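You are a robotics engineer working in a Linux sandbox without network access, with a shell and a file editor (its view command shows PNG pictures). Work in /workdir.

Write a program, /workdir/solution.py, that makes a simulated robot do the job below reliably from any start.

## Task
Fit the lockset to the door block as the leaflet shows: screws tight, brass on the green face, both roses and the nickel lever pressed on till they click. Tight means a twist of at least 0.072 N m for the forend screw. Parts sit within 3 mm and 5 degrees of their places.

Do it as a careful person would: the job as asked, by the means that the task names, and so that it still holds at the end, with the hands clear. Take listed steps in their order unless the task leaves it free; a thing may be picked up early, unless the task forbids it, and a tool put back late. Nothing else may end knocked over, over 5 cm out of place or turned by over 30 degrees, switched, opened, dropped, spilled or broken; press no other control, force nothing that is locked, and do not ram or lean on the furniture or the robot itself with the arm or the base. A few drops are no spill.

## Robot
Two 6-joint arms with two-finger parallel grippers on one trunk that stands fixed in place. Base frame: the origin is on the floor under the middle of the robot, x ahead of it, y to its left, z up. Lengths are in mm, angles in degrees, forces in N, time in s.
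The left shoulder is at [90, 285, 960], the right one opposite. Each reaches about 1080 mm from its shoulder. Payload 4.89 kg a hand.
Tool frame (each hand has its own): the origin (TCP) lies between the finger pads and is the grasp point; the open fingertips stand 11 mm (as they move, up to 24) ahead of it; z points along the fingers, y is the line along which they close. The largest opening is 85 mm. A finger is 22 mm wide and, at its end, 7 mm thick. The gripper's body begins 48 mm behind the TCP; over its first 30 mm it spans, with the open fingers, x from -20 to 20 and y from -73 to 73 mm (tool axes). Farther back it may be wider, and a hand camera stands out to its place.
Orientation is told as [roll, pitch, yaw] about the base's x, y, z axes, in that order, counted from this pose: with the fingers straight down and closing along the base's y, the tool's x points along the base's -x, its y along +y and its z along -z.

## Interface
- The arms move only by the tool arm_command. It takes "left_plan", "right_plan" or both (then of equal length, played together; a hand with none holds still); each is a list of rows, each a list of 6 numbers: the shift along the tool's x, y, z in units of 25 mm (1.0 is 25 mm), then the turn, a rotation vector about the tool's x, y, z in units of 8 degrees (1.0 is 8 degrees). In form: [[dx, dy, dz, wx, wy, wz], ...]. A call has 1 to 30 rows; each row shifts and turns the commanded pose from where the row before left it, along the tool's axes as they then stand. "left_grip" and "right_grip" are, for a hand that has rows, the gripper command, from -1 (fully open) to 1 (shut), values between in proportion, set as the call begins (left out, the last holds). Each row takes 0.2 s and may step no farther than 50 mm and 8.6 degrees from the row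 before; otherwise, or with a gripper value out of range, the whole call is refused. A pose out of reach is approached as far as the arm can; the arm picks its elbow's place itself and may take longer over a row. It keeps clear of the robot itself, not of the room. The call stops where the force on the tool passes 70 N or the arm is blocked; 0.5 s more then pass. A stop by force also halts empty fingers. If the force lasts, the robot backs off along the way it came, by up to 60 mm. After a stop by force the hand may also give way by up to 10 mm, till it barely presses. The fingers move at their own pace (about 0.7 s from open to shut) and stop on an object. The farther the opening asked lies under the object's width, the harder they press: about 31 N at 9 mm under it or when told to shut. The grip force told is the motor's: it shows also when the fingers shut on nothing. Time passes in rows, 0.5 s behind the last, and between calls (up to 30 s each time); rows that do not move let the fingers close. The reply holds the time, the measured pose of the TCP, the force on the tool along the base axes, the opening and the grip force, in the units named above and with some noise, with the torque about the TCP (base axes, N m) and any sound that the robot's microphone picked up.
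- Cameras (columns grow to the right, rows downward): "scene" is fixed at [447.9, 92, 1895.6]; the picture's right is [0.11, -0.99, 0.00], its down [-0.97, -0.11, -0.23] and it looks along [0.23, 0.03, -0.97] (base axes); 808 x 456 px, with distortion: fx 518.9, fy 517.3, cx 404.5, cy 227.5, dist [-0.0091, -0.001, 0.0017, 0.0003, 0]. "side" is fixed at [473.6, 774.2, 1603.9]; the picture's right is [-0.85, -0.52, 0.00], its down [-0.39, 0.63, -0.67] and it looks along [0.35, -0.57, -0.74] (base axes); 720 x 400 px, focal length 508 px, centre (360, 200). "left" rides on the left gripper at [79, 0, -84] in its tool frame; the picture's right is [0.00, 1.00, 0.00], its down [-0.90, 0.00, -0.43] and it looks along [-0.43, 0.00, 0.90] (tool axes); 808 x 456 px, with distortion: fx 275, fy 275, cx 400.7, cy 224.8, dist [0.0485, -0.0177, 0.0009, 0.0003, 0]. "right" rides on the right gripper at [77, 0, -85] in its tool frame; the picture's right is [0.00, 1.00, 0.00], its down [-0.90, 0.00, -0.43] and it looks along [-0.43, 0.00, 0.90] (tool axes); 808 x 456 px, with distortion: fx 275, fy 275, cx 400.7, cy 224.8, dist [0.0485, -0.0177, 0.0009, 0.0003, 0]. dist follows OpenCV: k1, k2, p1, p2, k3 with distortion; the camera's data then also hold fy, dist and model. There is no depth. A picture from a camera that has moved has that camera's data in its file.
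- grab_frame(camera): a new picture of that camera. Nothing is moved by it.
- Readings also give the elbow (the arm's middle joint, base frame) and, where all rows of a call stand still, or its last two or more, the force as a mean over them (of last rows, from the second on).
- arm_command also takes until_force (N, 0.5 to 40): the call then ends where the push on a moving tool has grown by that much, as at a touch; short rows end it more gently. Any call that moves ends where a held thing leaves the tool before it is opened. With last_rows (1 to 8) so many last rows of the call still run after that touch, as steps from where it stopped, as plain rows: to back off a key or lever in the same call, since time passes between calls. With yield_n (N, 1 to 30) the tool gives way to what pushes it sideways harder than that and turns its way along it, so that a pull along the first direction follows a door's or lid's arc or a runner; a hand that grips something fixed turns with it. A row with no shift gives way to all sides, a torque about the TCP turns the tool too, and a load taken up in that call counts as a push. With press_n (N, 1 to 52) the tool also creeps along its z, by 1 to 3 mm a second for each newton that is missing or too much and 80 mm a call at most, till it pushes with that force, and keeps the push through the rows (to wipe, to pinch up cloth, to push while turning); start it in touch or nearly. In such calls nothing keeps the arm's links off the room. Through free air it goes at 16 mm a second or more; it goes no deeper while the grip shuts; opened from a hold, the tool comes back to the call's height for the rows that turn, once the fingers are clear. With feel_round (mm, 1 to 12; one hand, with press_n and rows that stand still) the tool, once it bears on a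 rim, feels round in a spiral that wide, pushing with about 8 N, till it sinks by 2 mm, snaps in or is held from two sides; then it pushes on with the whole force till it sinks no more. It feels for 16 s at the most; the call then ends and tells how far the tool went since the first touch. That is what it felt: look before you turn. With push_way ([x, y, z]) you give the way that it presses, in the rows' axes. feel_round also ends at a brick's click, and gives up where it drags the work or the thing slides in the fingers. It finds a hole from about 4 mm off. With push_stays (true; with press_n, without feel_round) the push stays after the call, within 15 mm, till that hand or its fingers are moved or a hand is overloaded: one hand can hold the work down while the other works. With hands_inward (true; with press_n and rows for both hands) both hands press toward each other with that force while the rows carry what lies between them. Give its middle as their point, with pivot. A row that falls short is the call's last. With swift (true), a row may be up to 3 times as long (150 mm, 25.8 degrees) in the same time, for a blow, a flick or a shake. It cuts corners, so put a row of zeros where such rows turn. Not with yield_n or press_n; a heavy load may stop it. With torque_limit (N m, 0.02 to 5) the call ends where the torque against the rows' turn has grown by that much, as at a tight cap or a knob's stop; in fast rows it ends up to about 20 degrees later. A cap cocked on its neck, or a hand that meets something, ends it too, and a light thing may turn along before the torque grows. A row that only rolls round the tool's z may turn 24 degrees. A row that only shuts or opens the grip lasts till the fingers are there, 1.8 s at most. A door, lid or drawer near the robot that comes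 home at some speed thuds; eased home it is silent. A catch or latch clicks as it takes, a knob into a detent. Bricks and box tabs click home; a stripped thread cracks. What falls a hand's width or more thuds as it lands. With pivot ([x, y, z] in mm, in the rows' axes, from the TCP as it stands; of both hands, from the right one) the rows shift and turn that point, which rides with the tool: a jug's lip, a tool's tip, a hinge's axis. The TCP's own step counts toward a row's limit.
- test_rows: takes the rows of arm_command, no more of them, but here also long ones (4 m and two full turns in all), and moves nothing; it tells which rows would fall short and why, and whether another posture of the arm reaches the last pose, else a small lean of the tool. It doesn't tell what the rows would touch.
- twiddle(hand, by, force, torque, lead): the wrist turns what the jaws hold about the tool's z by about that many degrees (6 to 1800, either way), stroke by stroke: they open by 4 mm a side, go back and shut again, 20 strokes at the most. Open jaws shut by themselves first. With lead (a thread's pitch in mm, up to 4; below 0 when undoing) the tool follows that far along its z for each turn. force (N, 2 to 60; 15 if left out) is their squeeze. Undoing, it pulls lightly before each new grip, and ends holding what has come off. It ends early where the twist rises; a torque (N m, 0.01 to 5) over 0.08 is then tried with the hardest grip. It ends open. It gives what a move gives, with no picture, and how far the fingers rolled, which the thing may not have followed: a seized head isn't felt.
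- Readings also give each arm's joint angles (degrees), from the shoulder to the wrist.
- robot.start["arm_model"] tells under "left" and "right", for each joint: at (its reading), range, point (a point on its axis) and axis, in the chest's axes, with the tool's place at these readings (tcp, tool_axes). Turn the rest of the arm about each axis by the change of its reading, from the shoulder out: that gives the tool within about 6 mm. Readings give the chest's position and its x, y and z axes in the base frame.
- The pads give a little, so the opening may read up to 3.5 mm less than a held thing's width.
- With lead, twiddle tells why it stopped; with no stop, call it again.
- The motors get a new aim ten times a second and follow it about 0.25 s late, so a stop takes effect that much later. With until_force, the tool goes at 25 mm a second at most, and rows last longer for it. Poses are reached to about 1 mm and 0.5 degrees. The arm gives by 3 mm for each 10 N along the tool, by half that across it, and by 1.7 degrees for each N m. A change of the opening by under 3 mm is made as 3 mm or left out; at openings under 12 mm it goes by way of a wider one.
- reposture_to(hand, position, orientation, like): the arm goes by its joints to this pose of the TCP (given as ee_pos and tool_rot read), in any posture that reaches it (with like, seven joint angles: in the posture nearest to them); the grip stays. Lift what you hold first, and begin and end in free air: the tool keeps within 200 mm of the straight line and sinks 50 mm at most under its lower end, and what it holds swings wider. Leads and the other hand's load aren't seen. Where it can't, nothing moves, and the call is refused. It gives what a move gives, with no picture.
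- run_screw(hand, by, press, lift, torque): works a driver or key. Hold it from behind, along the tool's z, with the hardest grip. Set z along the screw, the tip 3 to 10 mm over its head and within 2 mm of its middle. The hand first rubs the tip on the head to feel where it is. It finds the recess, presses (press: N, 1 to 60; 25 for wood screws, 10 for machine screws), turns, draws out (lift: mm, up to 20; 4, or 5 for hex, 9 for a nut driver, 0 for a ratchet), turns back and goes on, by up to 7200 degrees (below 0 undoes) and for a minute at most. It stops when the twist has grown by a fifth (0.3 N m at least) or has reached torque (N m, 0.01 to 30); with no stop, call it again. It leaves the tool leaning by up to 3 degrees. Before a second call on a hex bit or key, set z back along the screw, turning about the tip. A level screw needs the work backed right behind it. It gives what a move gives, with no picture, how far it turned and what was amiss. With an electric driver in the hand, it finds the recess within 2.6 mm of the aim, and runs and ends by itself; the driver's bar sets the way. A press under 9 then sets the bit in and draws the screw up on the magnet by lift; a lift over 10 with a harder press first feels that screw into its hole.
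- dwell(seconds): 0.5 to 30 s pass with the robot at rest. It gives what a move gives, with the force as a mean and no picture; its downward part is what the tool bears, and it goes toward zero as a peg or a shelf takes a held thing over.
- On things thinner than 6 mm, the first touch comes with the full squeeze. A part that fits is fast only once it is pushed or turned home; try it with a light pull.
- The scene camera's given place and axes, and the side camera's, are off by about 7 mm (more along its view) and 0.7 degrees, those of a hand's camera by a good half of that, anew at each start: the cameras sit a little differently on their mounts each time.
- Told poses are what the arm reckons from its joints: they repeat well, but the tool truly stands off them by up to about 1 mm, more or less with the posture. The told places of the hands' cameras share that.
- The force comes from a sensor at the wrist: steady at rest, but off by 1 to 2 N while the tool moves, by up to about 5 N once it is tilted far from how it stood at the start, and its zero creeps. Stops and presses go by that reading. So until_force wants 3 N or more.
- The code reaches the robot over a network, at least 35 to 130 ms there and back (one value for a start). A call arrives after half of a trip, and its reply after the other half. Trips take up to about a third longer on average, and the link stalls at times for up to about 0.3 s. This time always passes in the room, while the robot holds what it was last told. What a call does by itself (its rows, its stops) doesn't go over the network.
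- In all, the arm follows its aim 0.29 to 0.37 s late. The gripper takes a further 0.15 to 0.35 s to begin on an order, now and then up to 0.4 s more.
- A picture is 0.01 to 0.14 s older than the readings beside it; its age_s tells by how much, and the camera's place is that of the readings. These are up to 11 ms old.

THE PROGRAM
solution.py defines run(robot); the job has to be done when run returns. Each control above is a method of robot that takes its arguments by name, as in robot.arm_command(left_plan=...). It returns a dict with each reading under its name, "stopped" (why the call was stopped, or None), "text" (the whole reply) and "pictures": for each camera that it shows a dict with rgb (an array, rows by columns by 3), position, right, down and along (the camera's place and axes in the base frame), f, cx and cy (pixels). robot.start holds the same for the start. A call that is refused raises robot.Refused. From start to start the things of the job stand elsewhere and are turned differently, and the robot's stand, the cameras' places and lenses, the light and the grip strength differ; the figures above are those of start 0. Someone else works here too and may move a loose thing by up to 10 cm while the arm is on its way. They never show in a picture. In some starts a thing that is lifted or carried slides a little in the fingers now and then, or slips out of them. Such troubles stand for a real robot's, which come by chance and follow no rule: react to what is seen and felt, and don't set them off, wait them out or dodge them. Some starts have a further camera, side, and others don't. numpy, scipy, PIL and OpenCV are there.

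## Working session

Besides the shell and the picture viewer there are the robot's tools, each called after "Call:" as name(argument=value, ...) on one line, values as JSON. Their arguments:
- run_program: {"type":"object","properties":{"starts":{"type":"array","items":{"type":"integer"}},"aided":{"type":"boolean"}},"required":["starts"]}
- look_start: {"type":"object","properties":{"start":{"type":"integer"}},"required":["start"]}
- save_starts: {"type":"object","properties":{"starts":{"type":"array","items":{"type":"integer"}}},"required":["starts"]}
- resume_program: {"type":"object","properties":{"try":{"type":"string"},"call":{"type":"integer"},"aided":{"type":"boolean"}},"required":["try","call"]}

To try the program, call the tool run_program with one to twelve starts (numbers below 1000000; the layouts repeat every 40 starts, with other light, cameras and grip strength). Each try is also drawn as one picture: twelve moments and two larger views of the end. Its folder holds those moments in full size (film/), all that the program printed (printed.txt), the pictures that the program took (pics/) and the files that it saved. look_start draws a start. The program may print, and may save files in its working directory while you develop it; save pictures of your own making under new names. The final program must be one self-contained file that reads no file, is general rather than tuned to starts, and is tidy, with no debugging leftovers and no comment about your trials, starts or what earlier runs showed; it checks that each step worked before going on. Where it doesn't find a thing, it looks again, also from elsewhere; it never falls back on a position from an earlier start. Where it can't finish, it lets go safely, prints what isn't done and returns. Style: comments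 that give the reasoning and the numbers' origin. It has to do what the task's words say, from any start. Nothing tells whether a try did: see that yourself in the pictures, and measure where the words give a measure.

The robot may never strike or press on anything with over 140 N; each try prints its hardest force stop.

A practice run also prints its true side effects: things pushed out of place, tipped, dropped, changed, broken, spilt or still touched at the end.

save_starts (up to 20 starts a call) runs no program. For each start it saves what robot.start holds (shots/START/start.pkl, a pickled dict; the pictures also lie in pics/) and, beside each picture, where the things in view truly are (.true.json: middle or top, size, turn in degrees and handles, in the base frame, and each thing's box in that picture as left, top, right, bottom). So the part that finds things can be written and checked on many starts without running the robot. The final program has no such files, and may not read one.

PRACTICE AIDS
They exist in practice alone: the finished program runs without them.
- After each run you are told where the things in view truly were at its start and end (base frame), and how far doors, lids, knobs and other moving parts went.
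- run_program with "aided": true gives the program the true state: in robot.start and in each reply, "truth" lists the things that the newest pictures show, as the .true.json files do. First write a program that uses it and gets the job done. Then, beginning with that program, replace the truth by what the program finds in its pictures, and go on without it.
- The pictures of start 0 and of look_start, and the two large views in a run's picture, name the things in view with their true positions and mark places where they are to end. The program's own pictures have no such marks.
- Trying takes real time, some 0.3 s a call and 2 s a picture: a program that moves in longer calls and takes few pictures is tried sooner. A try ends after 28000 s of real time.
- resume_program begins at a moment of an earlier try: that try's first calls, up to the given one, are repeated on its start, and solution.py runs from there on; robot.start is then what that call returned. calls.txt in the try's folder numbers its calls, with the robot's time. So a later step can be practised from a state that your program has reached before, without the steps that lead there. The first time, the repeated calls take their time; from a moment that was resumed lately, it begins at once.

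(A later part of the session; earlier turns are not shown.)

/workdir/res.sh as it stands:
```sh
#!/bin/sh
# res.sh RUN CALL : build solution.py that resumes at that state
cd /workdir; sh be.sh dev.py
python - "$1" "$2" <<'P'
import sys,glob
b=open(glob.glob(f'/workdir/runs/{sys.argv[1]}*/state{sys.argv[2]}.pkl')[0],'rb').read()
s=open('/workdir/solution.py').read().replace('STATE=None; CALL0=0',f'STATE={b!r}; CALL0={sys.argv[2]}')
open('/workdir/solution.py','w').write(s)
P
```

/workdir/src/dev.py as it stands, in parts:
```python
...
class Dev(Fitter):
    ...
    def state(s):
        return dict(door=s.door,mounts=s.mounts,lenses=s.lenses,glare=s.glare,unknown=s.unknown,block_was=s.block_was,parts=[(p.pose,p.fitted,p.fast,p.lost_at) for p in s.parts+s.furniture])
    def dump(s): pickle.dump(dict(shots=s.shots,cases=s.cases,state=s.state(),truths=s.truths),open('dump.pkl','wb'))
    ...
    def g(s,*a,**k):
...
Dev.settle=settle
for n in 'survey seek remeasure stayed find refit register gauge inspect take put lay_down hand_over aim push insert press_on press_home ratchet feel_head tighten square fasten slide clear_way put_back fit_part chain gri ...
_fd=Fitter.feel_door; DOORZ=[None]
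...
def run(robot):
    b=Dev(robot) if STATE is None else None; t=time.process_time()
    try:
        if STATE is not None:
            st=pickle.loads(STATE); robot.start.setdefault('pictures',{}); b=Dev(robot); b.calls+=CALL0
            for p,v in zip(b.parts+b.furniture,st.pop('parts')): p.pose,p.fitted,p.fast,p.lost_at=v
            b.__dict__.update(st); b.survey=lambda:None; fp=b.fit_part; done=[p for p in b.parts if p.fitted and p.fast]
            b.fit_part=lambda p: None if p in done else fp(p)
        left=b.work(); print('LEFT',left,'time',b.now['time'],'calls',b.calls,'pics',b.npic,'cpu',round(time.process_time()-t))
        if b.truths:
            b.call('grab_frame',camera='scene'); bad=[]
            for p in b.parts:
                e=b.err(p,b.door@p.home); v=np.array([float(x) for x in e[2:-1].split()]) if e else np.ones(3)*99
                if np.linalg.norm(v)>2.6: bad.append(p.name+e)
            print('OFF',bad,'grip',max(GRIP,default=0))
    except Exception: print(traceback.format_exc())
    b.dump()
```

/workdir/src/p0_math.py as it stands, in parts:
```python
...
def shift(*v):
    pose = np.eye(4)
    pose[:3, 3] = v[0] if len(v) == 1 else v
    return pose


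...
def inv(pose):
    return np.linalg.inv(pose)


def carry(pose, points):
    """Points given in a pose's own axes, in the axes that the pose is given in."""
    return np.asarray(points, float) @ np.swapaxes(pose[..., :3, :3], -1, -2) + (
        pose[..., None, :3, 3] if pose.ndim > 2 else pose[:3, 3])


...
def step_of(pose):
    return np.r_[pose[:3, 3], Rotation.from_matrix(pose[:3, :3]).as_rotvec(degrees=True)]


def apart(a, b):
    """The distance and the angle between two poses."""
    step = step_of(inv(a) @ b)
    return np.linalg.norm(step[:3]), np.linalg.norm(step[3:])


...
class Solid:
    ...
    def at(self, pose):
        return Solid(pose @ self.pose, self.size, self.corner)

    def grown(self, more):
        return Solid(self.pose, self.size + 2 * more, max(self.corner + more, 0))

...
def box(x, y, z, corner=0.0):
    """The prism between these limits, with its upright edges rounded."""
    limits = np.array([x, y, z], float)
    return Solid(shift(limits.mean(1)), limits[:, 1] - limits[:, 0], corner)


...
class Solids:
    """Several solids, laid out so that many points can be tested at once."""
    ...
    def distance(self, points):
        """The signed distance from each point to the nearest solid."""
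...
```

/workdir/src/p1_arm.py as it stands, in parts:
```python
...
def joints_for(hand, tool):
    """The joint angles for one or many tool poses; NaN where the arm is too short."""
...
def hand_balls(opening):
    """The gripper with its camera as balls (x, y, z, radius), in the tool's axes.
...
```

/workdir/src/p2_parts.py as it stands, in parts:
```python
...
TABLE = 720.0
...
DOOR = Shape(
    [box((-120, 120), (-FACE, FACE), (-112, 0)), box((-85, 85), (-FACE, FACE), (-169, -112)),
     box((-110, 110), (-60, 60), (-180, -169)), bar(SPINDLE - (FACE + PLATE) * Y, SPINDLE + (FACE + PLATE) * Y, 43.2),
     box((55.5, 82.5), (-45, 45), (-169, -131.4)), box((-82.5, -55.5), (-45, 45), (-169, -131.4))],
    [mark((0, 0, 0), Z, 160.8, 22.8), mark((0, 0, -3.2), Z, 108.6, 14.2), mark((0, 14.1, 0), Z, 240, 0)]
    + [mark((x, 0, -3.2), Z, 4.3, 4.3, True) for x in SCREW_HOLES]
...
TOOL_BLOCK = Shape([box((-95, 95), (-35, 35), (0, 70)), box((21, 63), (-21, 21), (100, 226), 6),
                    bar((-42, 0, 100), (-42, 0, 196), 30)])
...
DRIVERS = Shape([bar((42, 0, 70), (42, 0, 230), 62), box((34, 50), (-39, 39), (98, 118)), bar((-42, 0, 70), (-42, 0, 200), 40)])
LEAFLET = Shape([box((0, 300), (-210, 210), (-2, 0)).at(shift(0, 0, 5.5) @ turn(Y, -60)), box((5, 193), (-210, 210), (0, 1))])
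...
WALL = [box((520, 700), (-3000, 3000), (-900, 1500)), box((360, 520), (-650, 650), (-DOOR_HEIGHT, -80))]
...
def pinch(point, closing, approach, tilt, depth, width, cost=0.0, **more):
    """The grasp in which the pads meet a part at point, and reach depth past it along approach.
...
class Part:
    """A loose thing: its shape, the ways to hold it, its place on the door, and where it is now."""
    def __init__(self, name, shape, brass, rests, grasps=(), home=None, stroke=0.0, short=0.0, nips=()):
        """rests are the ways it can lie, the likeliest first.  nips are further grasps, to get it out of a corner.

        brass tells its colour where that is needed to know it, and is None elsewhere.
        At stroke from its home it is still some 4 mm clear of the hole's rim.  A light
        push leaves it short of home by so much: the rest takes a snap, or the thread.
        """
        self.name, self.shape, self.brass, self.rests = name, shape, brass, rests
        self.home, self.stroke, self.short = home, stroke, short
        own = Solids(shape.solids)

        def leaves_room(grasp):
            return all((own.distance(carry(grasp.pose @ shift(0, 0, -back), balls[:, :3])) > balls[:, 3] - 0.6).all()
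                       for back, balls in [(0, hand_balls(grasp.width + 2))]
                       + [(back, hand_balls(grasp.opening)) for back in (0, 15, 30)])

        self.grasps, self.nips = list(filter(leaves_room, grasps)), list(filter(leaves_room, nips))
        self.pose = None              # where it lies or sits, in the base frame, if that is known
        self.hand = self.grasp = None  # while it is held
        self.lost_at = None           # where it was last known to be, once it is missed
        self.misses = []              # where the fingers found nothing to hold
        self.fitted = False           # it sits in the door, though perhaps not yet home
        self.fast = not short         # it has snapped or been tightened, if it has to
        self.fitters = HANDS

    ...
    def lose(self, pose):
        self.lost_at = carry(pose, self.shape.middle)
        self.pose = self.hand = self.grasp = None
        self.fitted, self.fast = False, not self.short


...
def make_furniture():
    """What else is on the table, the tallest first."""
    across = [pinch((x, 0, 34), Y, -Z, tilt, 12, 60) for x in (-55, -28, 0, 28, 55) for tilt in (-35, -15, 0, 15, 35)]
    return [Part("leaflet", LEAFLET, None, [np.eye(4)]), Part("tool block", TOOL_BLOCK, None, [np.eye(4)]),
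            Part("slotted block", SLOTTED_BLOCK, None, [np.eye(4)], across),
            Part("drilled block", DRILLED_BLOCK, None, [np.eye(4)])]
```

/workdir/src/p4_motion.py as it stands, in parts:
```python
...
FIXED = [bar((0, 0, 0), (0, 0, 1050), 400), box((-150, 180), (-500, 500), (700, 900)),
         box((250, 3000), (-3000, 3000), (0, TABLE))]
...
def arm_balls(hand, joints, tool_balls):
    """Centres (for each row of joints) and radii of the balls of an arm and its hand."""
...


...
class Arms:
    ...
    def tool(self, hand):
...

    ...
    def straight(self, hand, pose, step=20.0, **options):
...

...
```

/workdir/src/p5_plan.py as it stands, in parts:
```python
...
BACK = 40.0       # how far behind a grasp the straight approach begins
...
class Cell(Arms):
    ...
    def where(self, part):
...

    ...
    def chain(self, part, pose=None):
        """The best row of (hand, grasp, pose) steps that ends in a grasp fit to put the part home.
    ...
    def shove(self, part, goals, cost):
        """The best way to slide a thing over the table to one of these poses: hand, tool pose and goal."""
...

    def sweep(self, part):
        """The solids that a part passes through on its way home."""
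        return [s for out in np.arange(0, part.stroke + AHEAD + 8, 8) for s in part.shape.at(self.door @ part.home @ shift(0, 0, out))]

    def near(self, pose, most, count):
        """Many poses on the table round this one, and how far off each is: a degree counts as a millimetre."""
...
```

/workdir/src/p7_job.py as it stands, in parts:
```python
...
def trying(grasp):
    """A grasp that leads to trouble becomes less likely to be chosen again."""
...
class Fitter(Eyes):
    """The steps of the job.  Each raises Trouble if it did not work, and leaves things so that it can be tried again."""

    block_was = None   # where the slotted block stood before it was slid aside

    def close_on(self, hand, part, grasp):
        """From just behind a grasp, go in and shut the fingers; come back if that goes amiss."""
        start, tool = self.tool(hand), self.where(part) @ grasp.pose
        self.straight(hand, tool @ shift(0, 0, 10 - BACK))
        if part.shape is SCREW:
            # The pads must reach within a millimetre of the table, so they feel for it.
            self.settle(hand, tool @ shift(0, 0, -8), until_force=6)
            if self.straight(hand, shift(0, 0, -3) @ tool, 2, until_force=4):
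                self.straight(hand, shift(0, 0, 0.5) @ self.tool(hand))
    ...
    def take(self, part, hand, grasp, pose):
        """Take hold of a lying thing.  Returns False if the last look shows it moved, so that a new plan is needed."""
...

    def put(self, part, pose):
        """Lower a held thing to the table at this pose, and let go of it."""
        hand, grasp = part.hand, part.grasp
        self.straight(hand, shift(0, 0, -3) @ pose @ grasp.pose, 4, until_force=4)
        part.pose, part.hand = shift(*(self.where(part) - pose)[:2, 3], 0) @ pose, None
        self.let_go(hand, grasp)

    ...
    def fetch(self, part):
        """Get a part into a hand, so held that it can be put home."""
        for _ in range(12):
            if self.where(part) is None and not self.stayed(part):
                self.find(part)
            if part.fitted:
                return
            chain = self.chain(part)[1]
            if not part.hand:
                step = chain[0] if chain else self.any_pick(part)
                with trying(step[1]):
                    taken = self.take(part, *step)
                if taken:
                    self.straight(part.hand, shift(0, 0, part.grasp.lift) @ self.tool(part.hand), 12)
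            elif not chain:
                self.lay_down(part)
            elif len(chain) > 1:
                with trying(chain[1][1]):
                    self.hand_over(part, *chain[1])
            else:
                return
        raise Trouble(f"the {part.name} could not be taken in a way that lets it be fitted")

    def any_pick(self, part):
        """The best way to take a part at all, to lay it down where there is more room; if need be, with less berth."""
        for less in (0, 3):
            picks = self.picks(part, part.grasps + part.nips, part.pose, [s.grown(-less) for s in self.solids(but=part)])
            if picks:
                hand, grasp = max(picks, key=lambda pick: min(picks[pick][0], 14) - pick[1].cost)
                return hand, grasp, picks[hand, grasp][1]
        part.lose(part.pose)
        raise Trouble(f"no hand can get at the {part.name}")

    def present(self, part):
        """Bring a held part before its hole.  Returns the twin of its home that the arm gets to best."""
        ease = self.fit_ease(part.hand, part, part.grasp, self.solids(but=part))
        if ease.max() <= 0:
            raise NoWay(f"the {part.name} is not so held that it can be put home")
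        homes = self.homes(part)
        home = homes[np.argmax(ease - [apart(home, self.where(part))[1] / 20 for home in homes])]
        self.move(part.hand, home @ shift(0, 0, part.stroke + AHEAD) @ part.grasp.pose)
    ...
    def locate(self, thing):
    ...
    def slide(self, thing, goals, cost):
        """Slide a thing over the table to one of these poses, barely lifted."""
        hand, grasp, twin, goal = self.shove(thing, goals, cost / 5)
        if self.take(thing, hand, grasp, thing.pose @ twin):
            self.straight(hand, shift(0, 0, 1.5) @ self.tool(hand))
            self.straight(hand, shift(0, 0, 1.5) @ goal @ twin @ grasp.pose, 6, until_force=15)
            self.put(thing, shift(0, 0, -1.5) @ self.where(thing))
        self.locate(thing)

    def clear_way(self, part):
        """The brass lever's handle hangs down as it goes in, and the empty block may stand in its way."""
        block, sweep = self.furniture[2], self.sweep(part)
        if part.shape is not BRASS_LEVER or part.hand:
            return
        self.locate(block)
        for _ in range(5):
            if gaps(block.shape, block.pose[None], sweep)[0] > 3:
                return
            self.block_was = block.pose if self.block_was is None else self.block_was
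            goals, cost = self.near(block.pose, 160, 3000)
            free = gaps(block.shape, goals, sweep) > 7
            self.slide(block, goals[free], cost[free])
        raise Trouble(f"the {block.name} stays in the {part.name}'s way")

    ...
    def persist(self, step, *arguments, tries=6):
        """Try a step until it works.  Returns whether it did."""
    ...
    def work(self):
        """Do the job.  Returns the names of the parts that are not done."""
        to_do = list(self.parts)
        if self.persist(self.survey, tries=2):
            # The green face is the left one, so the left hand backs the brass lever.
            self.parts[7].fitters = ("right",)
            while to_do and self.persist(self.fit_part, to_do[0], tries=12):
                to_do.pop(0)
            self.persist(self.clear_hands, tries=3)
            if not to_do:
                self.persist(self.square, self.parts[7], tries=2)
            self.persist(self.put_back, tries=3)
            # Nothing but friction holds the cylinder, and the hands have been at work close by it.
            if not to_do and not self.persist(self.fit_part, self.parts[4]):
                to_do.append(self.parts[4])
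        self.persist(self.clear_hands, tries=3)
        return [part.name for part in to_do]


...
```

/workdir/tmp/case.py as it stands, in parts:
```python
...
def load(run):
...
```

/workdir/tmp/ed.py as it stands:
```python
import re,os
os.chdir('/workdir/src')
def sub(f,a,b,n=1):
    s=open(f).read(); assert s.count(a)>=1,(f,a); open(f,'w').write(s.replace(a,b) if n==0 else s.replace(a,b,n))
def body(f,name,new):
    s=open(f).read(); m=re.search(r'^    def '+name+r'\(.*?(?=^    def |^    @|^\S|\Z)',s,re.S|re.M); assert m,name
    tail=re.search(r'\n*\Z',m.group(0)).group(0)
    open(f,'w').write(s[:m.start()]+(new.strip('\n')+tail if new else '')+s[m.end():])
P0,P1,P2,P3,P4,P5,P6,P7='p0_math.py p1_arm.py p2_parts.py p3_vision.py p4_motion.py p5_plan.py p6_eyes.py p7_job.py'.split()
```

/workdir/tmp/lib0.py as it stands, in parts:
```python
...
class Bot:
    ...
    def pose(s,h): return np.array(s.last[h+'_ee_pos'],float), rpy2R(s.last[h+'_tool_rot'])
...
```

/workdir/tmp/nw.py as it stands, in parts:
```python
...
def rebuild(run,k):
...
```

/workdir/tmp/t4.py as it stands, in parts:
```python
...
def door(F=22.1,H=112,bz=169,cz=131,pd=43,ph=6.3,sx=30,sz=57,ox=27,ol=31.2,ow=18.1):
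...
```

```bash
cd /workdir/tmp; cat ../src/p0_math.py | sed -n 1,90p; cat > e20.py <<'E'
from ed import *
sub(P2,'''        self.misses = []  ''','''        self.was = None               # where a block stood before it was slid aside
        self.misses = []  ''')
sub(P2,'''    return [Part("leaflet", LEAFLET, None, [np.eye(4)]), Part("tool block", TOOL_BLOCK, None, [np.eye(4)]),
''','''    by_an_end = [pinch((x, 0, 58), side * Y, -Z, tilt, 14, 70)
                 for x in (-80, 80) for side in (-1, 1) for tilt in (-70, -55, -40, -25, 25, 40, 55, 70)]
    return [Part("leaflet", LEAFLET, None, [np.eye(4)]), Part("tool block", TOOL_BLOCK, None, [np.eye(4)], by_an_end),
''')
body(P5,'solids','''
    def solids(self, but=None, nor=None):
        """Everything that stands still.  What is not fast to the door counts 1.5 mm larger all round."""
        solids = list(FIXED)
        if self.unknown:
            solids.append(box((450, 1600), (-1200, 1200), (TABLE, TABLE + self.unknown)))
        if self.door is not None:
            solids += DOOR.at(self.door) + [s.at(self.door) for s in WALL]
        for part in self.parts + self.furniture:
            if part is not nor and part.pose is not None:
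                solids += [s.grown(0 if part.fitted else 1.5) for s in part.shape.at(part.pose) if part is not but]
                solids += DRIVERS.at(part.pose) * (part.shape is TOOL_BLOCK)
        return solids
''')
sub(P5,'''    def sweep(self, part):''','''    def room_for(self, part, block):
        """Poses to which a block could be slid so that a hand gets at a part, and how far off each is."""
        picks = self.picks(part, part.grasps + part.nips, part.pose, self.solids(but=part, nor=block))
        own = Solids(block.shape.solids + DRIVERS.solids * (block.shape is TOOL_BLOCK))
        goals, cost = self.near(block.pose, 120, 800)
        free = np.zeros(len(goals), bool)
        for hand, grasp in sorted(picks, key=lambda pick: pick[1].cost - min(picks[pick][0], 14))[:30]:
            tools = picks[hand, grasp][1] @ grasp.pose @ np.array([np.eye(4), shift(0, 0, -BACK)])
            centres, radii = arm_balls(hand, joints_for(hand, tools), hand_balls(grasp.opening))
            free |= (own.distance(carry(inv(goals), np.concatenate(centres))) > np.tile(radii, 2) + 6).all(1)
        return goals[free], cost[free]

    def sweep(self, part):''')
sub(P7,'''    block_was = None   # where the slotted block stood before it was slid aside

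''','')
sub(P7,'''            if not part.hand:
                step = chain[0] if chain else self.any_pick(part)
                with trying(step[1]):
''','''            step = chain[0] if chain else None if part.hand else self.any_pick(part)
            if not part.hand and not step:
                self.make_room(part)
            elif not part.hand:
                with trying(step[1]):
''')
sub(P7,'''                return hand, grasp, picks[hand, grasp][1]
        part.lose(part.pose)
''','''                return hand, grasp, picks[hand, grasp][1]
        return None

    def make_room(self, part):
        """Slide aside the block that keeps the hands from a part."""
        for block in self.furniture[2:0:-1]:
            if block.pose is not None:
                with contextlib.suppress(NoWay):
                    return self.slide(block, *self.room_for(part, block))
        part.lose(part.pose)
''')
sub(P7,'''        if self.take(thing, hand, grasp, thing.pose @ twin):
''','''        if self.take(thing, hand, grasp, thing.pose @ twin):
            thing.was = self.where(thing) if thing.was is None else thing.was
''')
sub(P7,'''            self.block_was = block.pose if self.block_was is None else self.block_was
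''','')
body(P7,'put_back','''
    def put_back(self, block):
        """Slide a block back, unless it and all that is in it are well within the 5 cm and 30 degrees allowed."""
        for _ in range(4 * (block.was is not None)):
            self.locate(block)
            was = min(block.was @ block.shape.twins, key=lambda twin: apart(block.pose, twin)[1])
            if (np.max([apart(a.pose, b.pose) for a, b in zip(block.shape.at(block.pose), block.shape.at(was))], 0) < (40, 20)).all():
                return
            self.slide(block, *self.near(was, 36, 600))
''')
sub(P7,'''            self.persist(self.put_back, tries=3)
''','''            for block in self.furniture:
                self.persist(self.put_back, block, tries=3)
''')
sub('dev.py','block_was=s.block_was,','')
sub('dev.py','clear_way put_back','clear_way make_room')
E
python e20.py; cat > mr.py <<'E'
from nw import *
run,k,call,i=sys.argv[1],int(sys.argv[2]),int(sys.argv[3]),int(sys.argv[4])
d,st,b=rebuild(run,k); st=pickle.load(open(f'/workdir/runs/{run}/state{call}.pkl','rb'))
for p,v in zip(b.parts+b.furniture,st['parts']): p.pose,p.fitted,p.fast,p.lost_at=v
p=b.parts[i]; b.parts[0].pose=b.door@b.parts[0].home; b.parts[0].fitted=True
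print(len(b.furniture[1].grasps))
for blk in b.furniture[2:0:-1]:
    t=time.time(); goals,cost=b.room_for(p,blk); print(blk.name,len(goals),np.sort(cost)[:5],time.time()-t)
    try: h,g,tw,goal=b.shove(blk,goals,cost/5)
    except NoWay as e: print(e); continue
    print(h,(blk.pose@g.pose).round(2),step_of(inv(blk.pose)@goal),time.time()-t)
    blk.pose=goal; print(b.chain(p)[0],len(b.picks(p,p.grasps+p.nips,p.pose,b.solids(p))))
E
python mr.py 069_start25 25 44 1
```

```text
import collections
import contextlib
import copy
import functools
import itertools
import math

import cv2
import numpy as np
from scipy.ndimage import maximum_filter
from scipy.optimize import least_squares
from scipy.sparse.csgraph import dijkstra
from scipy.spatial.distance import cdist
from scipy.spatial.transform import Rotation

HANDS = ("left", "right")
OTHER = {"left": "right", "right": "left"}
X, Y, Z = np.eye(3)
CORNERS = np.array([[1, 1], [-1, 1], [-1, -1], [1, -1]])


class Trouble(Exception):
    """A step did not work out; the caller may try it another way."""


class NoWay(Trouble):
    """A move was not even begun, for want of reach or of room."""


# ---------------------------------------------------------------------------
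# Poses are 4 x 4 matrices, in millimetres and degrees.
# ---------------------------------------------------------------------------

def unit(v):
    v = np.asarray(v, float)
    return v / np.maximum(np.linalg.norm(v, axis=-1, keepdims=True), 1e-9)


def shift(*v):
    pose = np.eye(4)
    pose[:3, 3] = v[0] if len(v) == 1 else v
    return pose


def turn(axis, degrees):
    pose = np.eye(4)
    pose[:3, :3] = Rotation.from_rotvec(unit(axis) * degrees, degrees=True).as_matrix()
    return pose


def frame(origin, z, x):
    """The pose at origin with this z axis, and its x axis as near to x as can be."""
    z = unit(z)
    y = unit(np.cross(z, x))
    pose = shift(origin)
    pose[:3, :3] = np.array([np.cross(y, z), y, z]).T
    return pose


def inv(pose):
    return np.linalg.inv(pose)


def carry(pose, points):
    """Points given in a pose's own axes, in the axes that the pose is given in."""
    return np.asarray(points, float) @ np.swapaxes(pose[..., :3, :3], -1, -2) + (
        pose[..., None, :3, 3] if pose.ndim > 2 else pose[:3, 3])


def poses_at(places, turns):
    poses = np.tile(np.eye(4), (len(places), 1, 1))
    poses[:, :3, :3], poses[:, :3, 3] = turns.as_matrix(), places
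    return poses


def pose_of(step):
    """Six numbers (a shift, then a rotation vector) as a pose."""
    pose = shift(step[:3])
    pose[:3, :3] = Rotation.from_rotvec(step[3:], degrees=True).as_matrix()
    return pose


def step_of(pose):
    return np.r_[pose[:3, 3], Rotation.from_matrix(pose[:3, :3]).as_rotvec(degrees=True)]


def apart(a, b):
    """The distance and the angle between two poses."""
    step = step_of(inv(a) @ b)
    return np.linalg.norm(step[:3]), np.linalg.norm(step[3:])
11
slotted block 0 [] 0.5961475372314453
the slotted block cannot be slid
tool block 199 [39.83 44.2  44.95 45.97 48.69] 1.332899808883667
right [[   0.03   -1.     -0.02  895.69]
 [  -0.77   -0.03    0.64 -229.08]
 [  -0.64   -0.01   -0.77  782.87]
 [   0.      0.      0.      1.  ]] [-38.71   4.2   -0.33  -0.01  -0.01   0.89] 1.4492323398590088
-inf 39
```

```bash
cd /workdir/tmp; cat > e21.py <<'E'
from ed import *
sub(P7,'''            step = chain[0] if chain else None if part.hand else self.any_pick(part)
            if not part.hand and not step:
                self.make_room(part)
            elif not part.hand:
                with trying(step[1]):
                    taken = self.take(part, *step)
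                if taken:
                    self.straight(part.hand, shift(0, 0, part.grasp.lift) @ self.tool(part.hand), 12)
''','''            if not part.hand:
                step = chain[0] if chain else self.any_pick(part)
                if step:
                    self.pick_up(part, *step)
                else:
                    self.make_room(part)
''')
sub(P7,'''    def put(self, part, pose):''','''    def pick_up(self, part, hand, grasp, pose):
        with trying(grasp):
            taken = self.take(part, hand, grasp, pose)
        if taken:
            self.straight(hand, shift(0, 0, grasp.lift) @ self.tool(hand), 12)

    def put(self, part, pose):''')
sub('dev.py',"b.__dict__.update(st);","st.pop('block_was',0); b.__dict__.update(st);")
E
python e21.py; cd ..; sh res.sh 069_start25 44; tail -12 src/dev.py; sed -n 43,47p runs/069_start25/calls.txt | cut -c1-150
```

```text
            for p,v in zip(b.parts+b.furniture,st.pop('parts')): p.pose,p.fitted,p.fast,p.lost_at=v
            st.pop('block_was',0); b.__dict__.update(st); b.survey=lambda:None; fp=b.fit_part; done=[p for p in b.parts if p.fitted and p.fast]
            b.fit_part=lambda p: None if p in done else fp(p)
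        left=b.work(); print('LEFT',left,'time',b.now['time'],'calls',b.calls,'pics',b.npic,'cpu',round(time.process_time()-t))
        if b.truths:
            b.call('grab_frame',camera='scene'); bad=[]
            for p in b.parts:
                e=b.err(p,b.door@p.home); v=np.array([float(x) for x in e[2:-1].split()]) if e else np.ones(3)*99
                if np.linalg.norm(v)>2.6: bad.append(p.name+e)
            print('OFF',bad,'grip',max(GRIP,default=0))
    except Exception: print(traceback.format_exc())
    b.dump()
43 127.5 s arm_command
44 127.5 s grab_frame
45 140.6 s arm_command
46 145.4 s arm_command
47 145.4 s grab_frame
```

Call:
resume_program(try="069_start25", call=44, aided=true)

```text
start 25: the program ran to its end; ended at 2077 s after 881 calls; force stops 1, the hardest at 70 N; side effects: none; picture: runs/070_start25/film.png
truly, at the start (base frame, mm): mortise lock middle [873.0, 206.0, 780.0], turned -90.0 degrees; brass lever middle [710.0, 262.0, 729.0], turned 7.0 degrees; thumbturn cylinder middle [622.0, 40.0, 757.0], turned 111.0 degrees; forend screw middle [801.0, -222.0, 723.0], turned -115.0 degrees; forend screw middle [911.0, -17.0, 723.0], turned -36.0 degrees; brass rose middle [848.0, 415.0, 725.0], turned 81.0 degrees; nickel rose middle [766.0, -45.0, 725.0], turned -20.0 degrees; nickel lever middle [621.0, -275.0, 729.0], turned -96.0 degrees
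truly, at the end (base frame, mm): mortise lock middle [770.0, 80.0, 869.0], turned -90.0 degrees; brass lever middle [800.0, 97.0, 797.0], turned -104.0 degrees; thumbturn cylinder middle [744.0, 67.0, 842.0], turned 90.0 degrees; forend screw middle [702.0, 80.0, 892.0], turned -132.0 degrees; forend screw middle [838.0, 80.0, 892.0], turned -160.0 degrees; brass rose middle [800.0, 107.0, 843.0], turned -180.0 degrees; nickel rose middle [800.0, 53.0, 843.0], turned 0.0 degrees; nickel lever middle [801.0, 19.0, 797.0], turned -1.0 degrees
truly, parts that move: way bar (green end pushed in: it drives in; red: o slides from -5 (shut) to 5 (open) mm: 5 at the start, 5 to 5 on the way, 5 at the end; electric cross screwdriver shaft turns from 0 (shut) to 360 (open) degrees: -0 at the start, -0 to 0.1 on the way, 0.1 at the end
Trouble: the near forend screw is not so held that it can be put home.
Trouble: the thumbturn cylinder has slipped out of the right hand.
Trouble: there is no free way for the right hand.
Trouble: the brass lever has slipped out of the left hand.
LEFT [] time 2076.6 calls 924 pics 73 cpu 72
OFF [] grip 31.6
```

```bash
cd /workdir; W=220 ./lg 070_start25 67 125 | grep -v refit | head -50; grep -n -E '!|passed|blocked|thud' runs/070_start25/log.txt | sed -E 's/ +/ /g' | cut -c1-300
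```

```text
 68 188 inspect c10 0.4 0.75 n330 E[0.8 -0.5 -0.2] [[770.0, 80.0, 869.0]]
 68 188 > fit_part far screw
 68 188 chain -inf 
 68 188 chain 9.8 r
 68 188 chain 9.8 r
 68 188 chain -inf 
 68 188 chain -inf 
 68 188 > make_room far screw
 68 188 > slide slotted block [] []
 68 188 ! slide the slotted block cannot be slid
 68 188 > slide tool block arr arr
 68 188 > take tool block right G(w70 z[0.64, 0.0, -0.77] f1) [893.4 -146.5 718.6]
 75 205 > put tool block [890.3 -184.5 719.1]
 80 214 chain -inf 
 80 214 > take far screw right G(w9 z[-0.89, 0.0, -0.45] f0) [902.8 -24.4 723.3]
 85 228 * r [912.2 -17.8 745.8] F [0.9, 0.4, 1.0] T 0.01 op 14.4 TOUCH
 88 232 chain -inf 
 88 232 > lay_down far screw
 88 232 chain 20.3 r
 88 232 chain 20.3 r
 88 232 chain 20.3 r
 88 232 chain 20.3 r
 88 232 chain 20.3 r
 88 232 chain 20.3 r
 88 232 chain 20.3 r
 88 232 chain 20.3 r
 88 232 chain 20.1 r
 88 232 chain 20.3 r
 88 232 chain 20.3 r
 88 232 chain 20.3 r
 89 239 > put far screw [722.5 -326. 724.2]
 90 241 * r [718.4 -337.2 746. ] F [-0.7, 1.2, 2.5] T 0.02 op 4.0 TOUCH
 92 244 chain 20.3 r
 92 244 > take far screw right G(w9 z[-0.97, 0.0, -0.24] f1) [722.9 -326. 724.2]
 97 256 * r [725.1 -321.5 745.1] F [-0.2, 0.4, 1.2] T 0.0 op 12.0 TOUCH
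 100 260 chain 20.3 r
 100 260 > insert far screw
 104 270 gauge c24 [pic9l pic10r] 0.76 n80 step [0.8 0.6 0.7 1. 0.9 -0.1] rel [1.1 -0.1 33. 1.1 1. 0. ] E[0.5 -0.4 -0.2]
 109 281 push far screw [839.1 79.6 903.4] 4 = 9.4
 111 284 > tighten far screw
 117 299 * l [838.2 80.1 932.7] F [0.0, -0.8, 0.5] T 0.02 op 0.0 TOUCH
 118 300 feel_head 5.94 top 908.92
 121 306 * l [838.4 80.5 924.6] F [-0.1, -0.1, 1.0] T 0.03 op 14.0 TOUCH
39: 68 188 ! slide the slotted block cannot be slid
379: 402 881 ! aim the near forend screw is not so held that it can be put home
380: 402 881 ! insert the near forend screw is not so held that it can be put home
381: 402 881 ! fit_part the near forend screw is not so held that it can be put home
662: 678 1446 * l [702.2 80.2 924.5] F [-2.9, -0.2, 4.4] T 0.05 op 13.6 stops so far: 1, the hardest at 70 N | stopped in row 4 (left hand): the force on the tool passed its limit at 70 N (the readings are from after the stop); the commanded pose is now the measured one
756: 729 1563 !! SLIP? right [625.1 31.3 847.7] door [-145.7 -48.2 -51.6] stopped in row 5 (right hand): the held thing left the tool; the commanded pose is now the measured one snap ['stopped in row 5 (right hand): the held '] 5
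757: 729 1563 ! fit_part the thumbturn cylinder has slipped out of the right hand
892: 811 1762 ! hand_over there is no free way for the right hand
893: 811 1762 ! fit_part there is no free way for the right hand
898: 812 1768 !! SLIP? left [ 719.3 -226.4 882.1] door [ -51.5 -305.9 -17.2] stopped in row 24 (left hand): the held thing left the tool; the commanded pose is now the measured one snap ['stopped in row 24 (left hand): the held '] 30
899: 812 1768 ! hand_over the brass lever has slipped out of the left hand
900: 812 1768 ! fit_part the brass lever has slipped out of the left hand
```

```bash
cd /workdir; awk '$1>=395 && $1<=425' runs/070_start25/log.txt | grep -v -E 'cand|settle|reg |grip c' | sed -E 's/ +/ /g' | cut -c1-200 | head -40; echo; awk '$1>=640 && $1<=700' runs/070_start25/log.txt | sed -E 's/ +/ /g' | cut -c1-180
```

```text
 396 865 grip right 0 = 8.8
 397 867 chain -0.9 r
 397 867 > insert near forend screw
 397 867 > aim near forend screw
 401 877 gauge c31 [pic13l pic14r] 0.86 n25 step [-0.1 0. 0.6 0. -0.2 -0. ] rel [ 0.5 0.1 33.5 0.2 -0.2 0.1] E[1.2 0.3 0.3]
 402 881 ! aim the near forend screw is not so held that it can be put home
 402 881 ! insert the near forend screw is not so held that it can be put home
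 402 881 ! fit_part the near forend screw is not so held that it can be put home
 402 881 > fit_part near forend screw
 402 881 > clear_way near forend screw
 402 881 chain -inf 
 402 881 > lay_down near forend screw
 402 881 chain 20.3 r
 402 881 chain 20.3 r
 402 881 chain 20.3 r
 402 881 chain 20.3 r
 402 881 chain 20.3 r
 402 881 chain 20.3 r
 402 881 chain 20.3 r
 402 881 chain 20.3 r
 402 881 chain 20.3 r
 402 881 chain 20.3 r
 402 881 chain 20.3 r
 402 881 chain 20.3 r
 403 889 > put near forend screw [ 752.3 -322.1 724.2]
 404 891 * r [ 752.3 -322.3 745.4] F [0.3, -0.5, 2.0] T -0.01 op 8.8 stopped in row 7 (right hand): TOUCH
 405 892 grip right 16.8 = 16.8
 406 894 chain 20.3 r
 406 894 > take near forend screw right G(w9 z[-0.97, 0.0, -0.24] f1) [ 752.4 -321.1 724.2]
 408 895 refit nickel lever c32 [pic15r] Fit([ 654. -235.1 730. ] 0.70 n158) E[ 0.4 -2.3 0.4]
 408 895 refit near forend screw c33 [pic15r] Fit([ 752.8 -323.3 724.2] 0.66 n53) E[ 0.2 -0.1 -0.2]
 412 903 * r [ 753.6 -319.5 744.8] F [-0.3, -0.9, 0.5] T -0.01 op 16.8 stopped in row 7 (right hand): TOUCH
 414 905 grip right 0 = 8.8
 415 907 chain 20.3 r
 415 907 > insert near forend screw
 415 907 > aim near forend screw
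 419 916 gauge c36 [pic16l pic17r] 0.78 n81 step [ 0.3 0.4 0.7 -0.8 -2.1 -0.1] rel [ 0.7 -0.3 33.4 -0.7 -2. 0.2] E[ 0.9 -0.3 0.2]
 424 927 push near forend screw [703.1 80. 903.7] 4 = 9.7
 425 928 grip right 16.8 = 16.8

 640 1370 grip c stroke low 0.43 [-0. 0.] [-0.1, 0.1, -1.9] 0.03 8.8
 641 1371 grip left 14.0 = 13.6
 642 1374 grip c ret low 0.53 [-0. 0.] [0.8, -0.3, -2.1] -0.02 13.6
 643 1375 grip left 0 = 8.8
 644 1379 grip c stroke low 0.48 [-0. -0.1] [0.5, -0.3, -2.0] 0.02 8.8
 645 1380 grip left 14.0 = 13.6
 646 1383 grip c ret low 0.56 [ 0. -0.] [0.1, -0.2, -2.5] 0.0 13.6
 647 1384 grip left 0 = 8.8
 648 1388 grip c stroke low 0.48 [-0.1 -0. ] [0.2, 0.5, -2.2] 0.0 8.8
 649 1390 grip left 14.0 = 13.6
 650 1392 grip c ret low 0.58 [0. 0.1] [0.6, -0.4, -2.0] 0.01 13.6
 651 1394 grip left 0 = 8.8
 652 1397 grip c stroke low 0.46 [0. 0.] [-0.4, -0.1, -1.7] 0.01 8.8
 653 1398 grip left 14.0 = 13.6
 654 1401 grip c ret low 0.58 [0. 0.1] [-0.1, -0.1, -1.8] 0.01 13.6
 655 1403 grip left 0 = 8.8
 656 1406 grip c stroke low 0.46 [0. 0.] [0.0, -0.7, -2.1] 0.03 8.8
 657 1408 grip left 14.0 = 13.6
 658 1411 grip c ret low 0.56 [0. 0.1] [-0.1, -0.2, -2.2] -0.02 13.6
 659 1412 grip left 0 = 8.8
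 660 1416 grip c stroke low 0.46 [0. 0.1] [-0.1, -0.1, -1.3] 0.03 8.8
 661 1417 grip left 14.0 = 13.6
 662 1420 grip c ret low 0.56 [-0. 0.] [-0.4, -0.4, -2.4] 0.0 13.6
 663 1422 grip left 0 = 8.8
 664 1425 grip c stroke low 0.43 [-0. 0.] [-0.1, -0.4, -1.5] 0.01 8.8
 665 1426 grip left 14.0 = 13.6
 666 1428 grip left 14.0 = 13.6
 668 1429 ratchet 0.5 16 0.18 = False n 16 hops 10 lean 0.0 door 900.19 low 0.23..0.48 fxy 0.7 g 30.9 [-131.0]
 669 1430 grip left 14.0 = 13.6
 670 1431 settle [-0.2 0. -0.2 -0.3 0. -0.2] None
 671 1434 * l [702.3 80. 924.4] F [-0.1, -0.2, -0.5] T 0.01 op 13.6 stopped in row 11 (left hand): TOUCH
 674 1439 grip c ret low 3.32 [0.1 0.2] [0.4, -0.1, -2.4] 0.02 13.6
 675 1441 grip c hop low 1.28 [-0.2 0. ] [0.0, 0.0, -2.0] 0.0 13.6
 676 1442 grip c hop low 0.81 [-0.2 -0.1] [-0.3, 0.1, -1.4] 0.01 13.6
 677 1444 grip c hop low 0.71 [ 0.6 -0. ] [-0.1, 0.3, -1.8] 0.01 13.6
 678 1446 * l [702.2 80.2 924.5] F [-2.9, -0.2, 4.4] T 0.05 op 13.6 stops so far: 1, the hardest at 70 N | stopped in row 4 (left hand): the force on the tool passed its limit at 7
 678 1446 grip c hop low 0.21 [-0. 0.2] [-2.9, -0.2, 4.4] 0.05 13.6
 679 1447 * l [702.2 80.2 924.5] F [-0.5, -0.3, 0.8] T 0.01 op 13.6 stops so far: 1, the hardest at 70 N
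 679 1447 grip c hop low 0.23 [0.1 0.1] [-0.5, -0.3, 0.8] 0.01 13.6
 680 1449 * l [702. 80.2 924.5] F [-0.1, 0.0, 0.9] T 0.0 op 13.6 stops so far: 1, the hardest at 70 N
 680 1449 grip c hop low 0.23 [-0.1 0.1] [-0.1, 0.0, 0.9] 0.0 13.6
 681 1451 * l [701.9 80.3 924.5] F [0.4, -0.3, 0.4] T 0.02 op 13.6 stops so far: 1, the hardest at 70 N
 681 1451 grip c hop low 0.23 [-0.1 0.2] [0.4, -0.3, 0.4] 0.02 13.6
 682 1452 * l [701.7 80.3 924.5] F [-0.1, -0.3, 0.5] T 0.0 op 13.6 stops so far: 1, the hardest at 70 N
 682 1452 grip c hop low 0.21 [-0.3 0.1] [-0.1, -0.3, 0.5] 0.0 13.6
 683 1454 * l [702.4 80.1 924.5] F [-0.1, -1.3, 0.3] T -0.01 op 13.6 stops so far: 1, the hardest at 70 N
 683 1454 grip c hop low 0.20 [ 0.5 -0.1] [-0.1, -1.3, 0.3] -0.01 13.6
 684 1455 * l [702.3 79.2 924.5] F [-0.1, -0.6, -1.6] T 0.01 op 13.6 stops so far: 1, the hardest at 70 N
 684 1455 grip c hop low 0.18 [ 0.1 -0.9] [-0.1, -0.6, -1.6] 0.01 13.6
 685 1456 * l [701.9 80. 924.5] F [0.6, -0.2, -1.3] T -0.01 op 8.8 stops so far: 1, the hardest at 70 N
 685 1456 grip left 0 = 8.8
 686 1458 * l [701.9 80. 924.5] F [-0.3, -0.1, -2.3] T -0.03 op 8.8 stops so far: 1, the hardest at 70 N | stopped in row 3 (left hand): the torque grew by the amount asked; the co
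 686 1458 grip c stroke low 0.18 [-0.1 -0.1] [-0.3, -0.1, -2.3] -0.03 8.8
 687 1460 * l [701.9 80. 924.5] F [-0.9, -0.1, -1.9] T 0.01 op 13.6 stops so far: 1, the hardest at 70 N
 687 1460 grip left 14.0 = 13.6
 688 1461 * l [701.8 80. 946.5] F [0.2, -0.5, -2.2] T 0.0 op 13.6 stops so far: 1, the hardest at 70 N
 689 1461 ratchet 0.5 3 0.09 = True n 1 hops 10 lean 0.0 door 900.16 low 0.18..0.18 fxy 0.3 g 31.1 [-132.0]
 690 1462 * l [701.7 80. 946.6] F [-0.4, -0.3, -2.2] T 0.0 op 0.0 stops so far: 1, the hardest at 70 N
 690 1462 grip left 0 = 0.0
 691 1465 * l [702. 80. 938.6] F [0.5, -0.1, -1.3] T 0.0 op 0.0 stops so far: 1, the hardest at 70 N
 691 1465 settle [-0. -0.1 0.3 -0.2 -0. 0. ] None
 692 1468 * l [701.8 80.1 927.9] F [0.4, -0.3, -0.5] T 0.01 op 0.0 stops so far: 1, the hardest at 70 N | stopped in row 8 (left hand): TOUCH
 693 1469 * l [701.7 79.8 948.9] F [0.4, -0.6, -2.6] T 0.01 op 0.0 stops so far: 1, the hardest at 70 N
 693 1469 feel_head 1.02 top 904.12
 693 1469 > fit_part nickel rose
 693 1469 > clear_way nickel rose
 693 1469 chain 21.1 r
 693 1469 > take nickel rose right G(w52 z[0.57, 0.0, -0.82] f1) [767. -45.2 719. ]
 694 1474 * l [ 431.1 520. 1091.4] F [0.4, -0.4, -1.3] T 0.01 op 0.0 stops so far: 1, the hardest at 70 N
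 695 1478 * r [740.4 -48.9 778.1] F [-0.1, -1.0, -1.2] T 0.09 op 64.0 stops so far: 1, the hardest at 70 N
 696 1478 refit tool block c38 [pic19r] Fit([ 892. -185.3 719.6] 0.95 n169) E[ 2.1 -3.2 -0.4]
 696 1478 cand ['0.45@[1010. 57.]']
 696 1478 refit slotted block c39 [pic19r] Fit([874.2 205.5 718.4] 0.00 n0) E[ 1.1 -0.3 -1.6]
 696 1478 refit drilled block c40 [pic19r] Fit([ 681.4 -100.8 719. ] 0.98 n139) E[ 1.4 -0.8 -1. ]
 696 1478 cand ['0.70@[767. -46.]', '0.44@[767. -46.]', '0.34@[754. -47.]']
 696 1478 refit nickel rose c41 [pic19r] Fit([767.1 -46. 719.5] 0.70 n148) E[ 1.1 -1. -0.5]
 697 1480 * r [747. -48.4 770.9] F [-0.1, -1.0, -0.7] T 0.09 op 64.0 stops so far: 1, the hardest at 70 N
 698 1482 * r [763.3 -47.1 745.7] F [-0.2, -0.8, -0.3] T 0.07 op 64.0 stops so far: 1, the hardest at 70 N
 699 1484 * r [763.2 -47. 745.8] F [0.0, -0.7, -1.1] T 0.06 op 52.0 stops so far: 1, the hardest at 70 N
 699 1484 grip right 0 = 52.0
 700 1486 * r [763.4 -47. 791. ] F [0.8, -0.2, -2.3] T 0.03 op 52.0 stops so far: 1, the hardest at 70 N
 700 1486 chain 21.1 r
 700 1486 > insert nickel rose
 700 1486 > aim nickel rose
```

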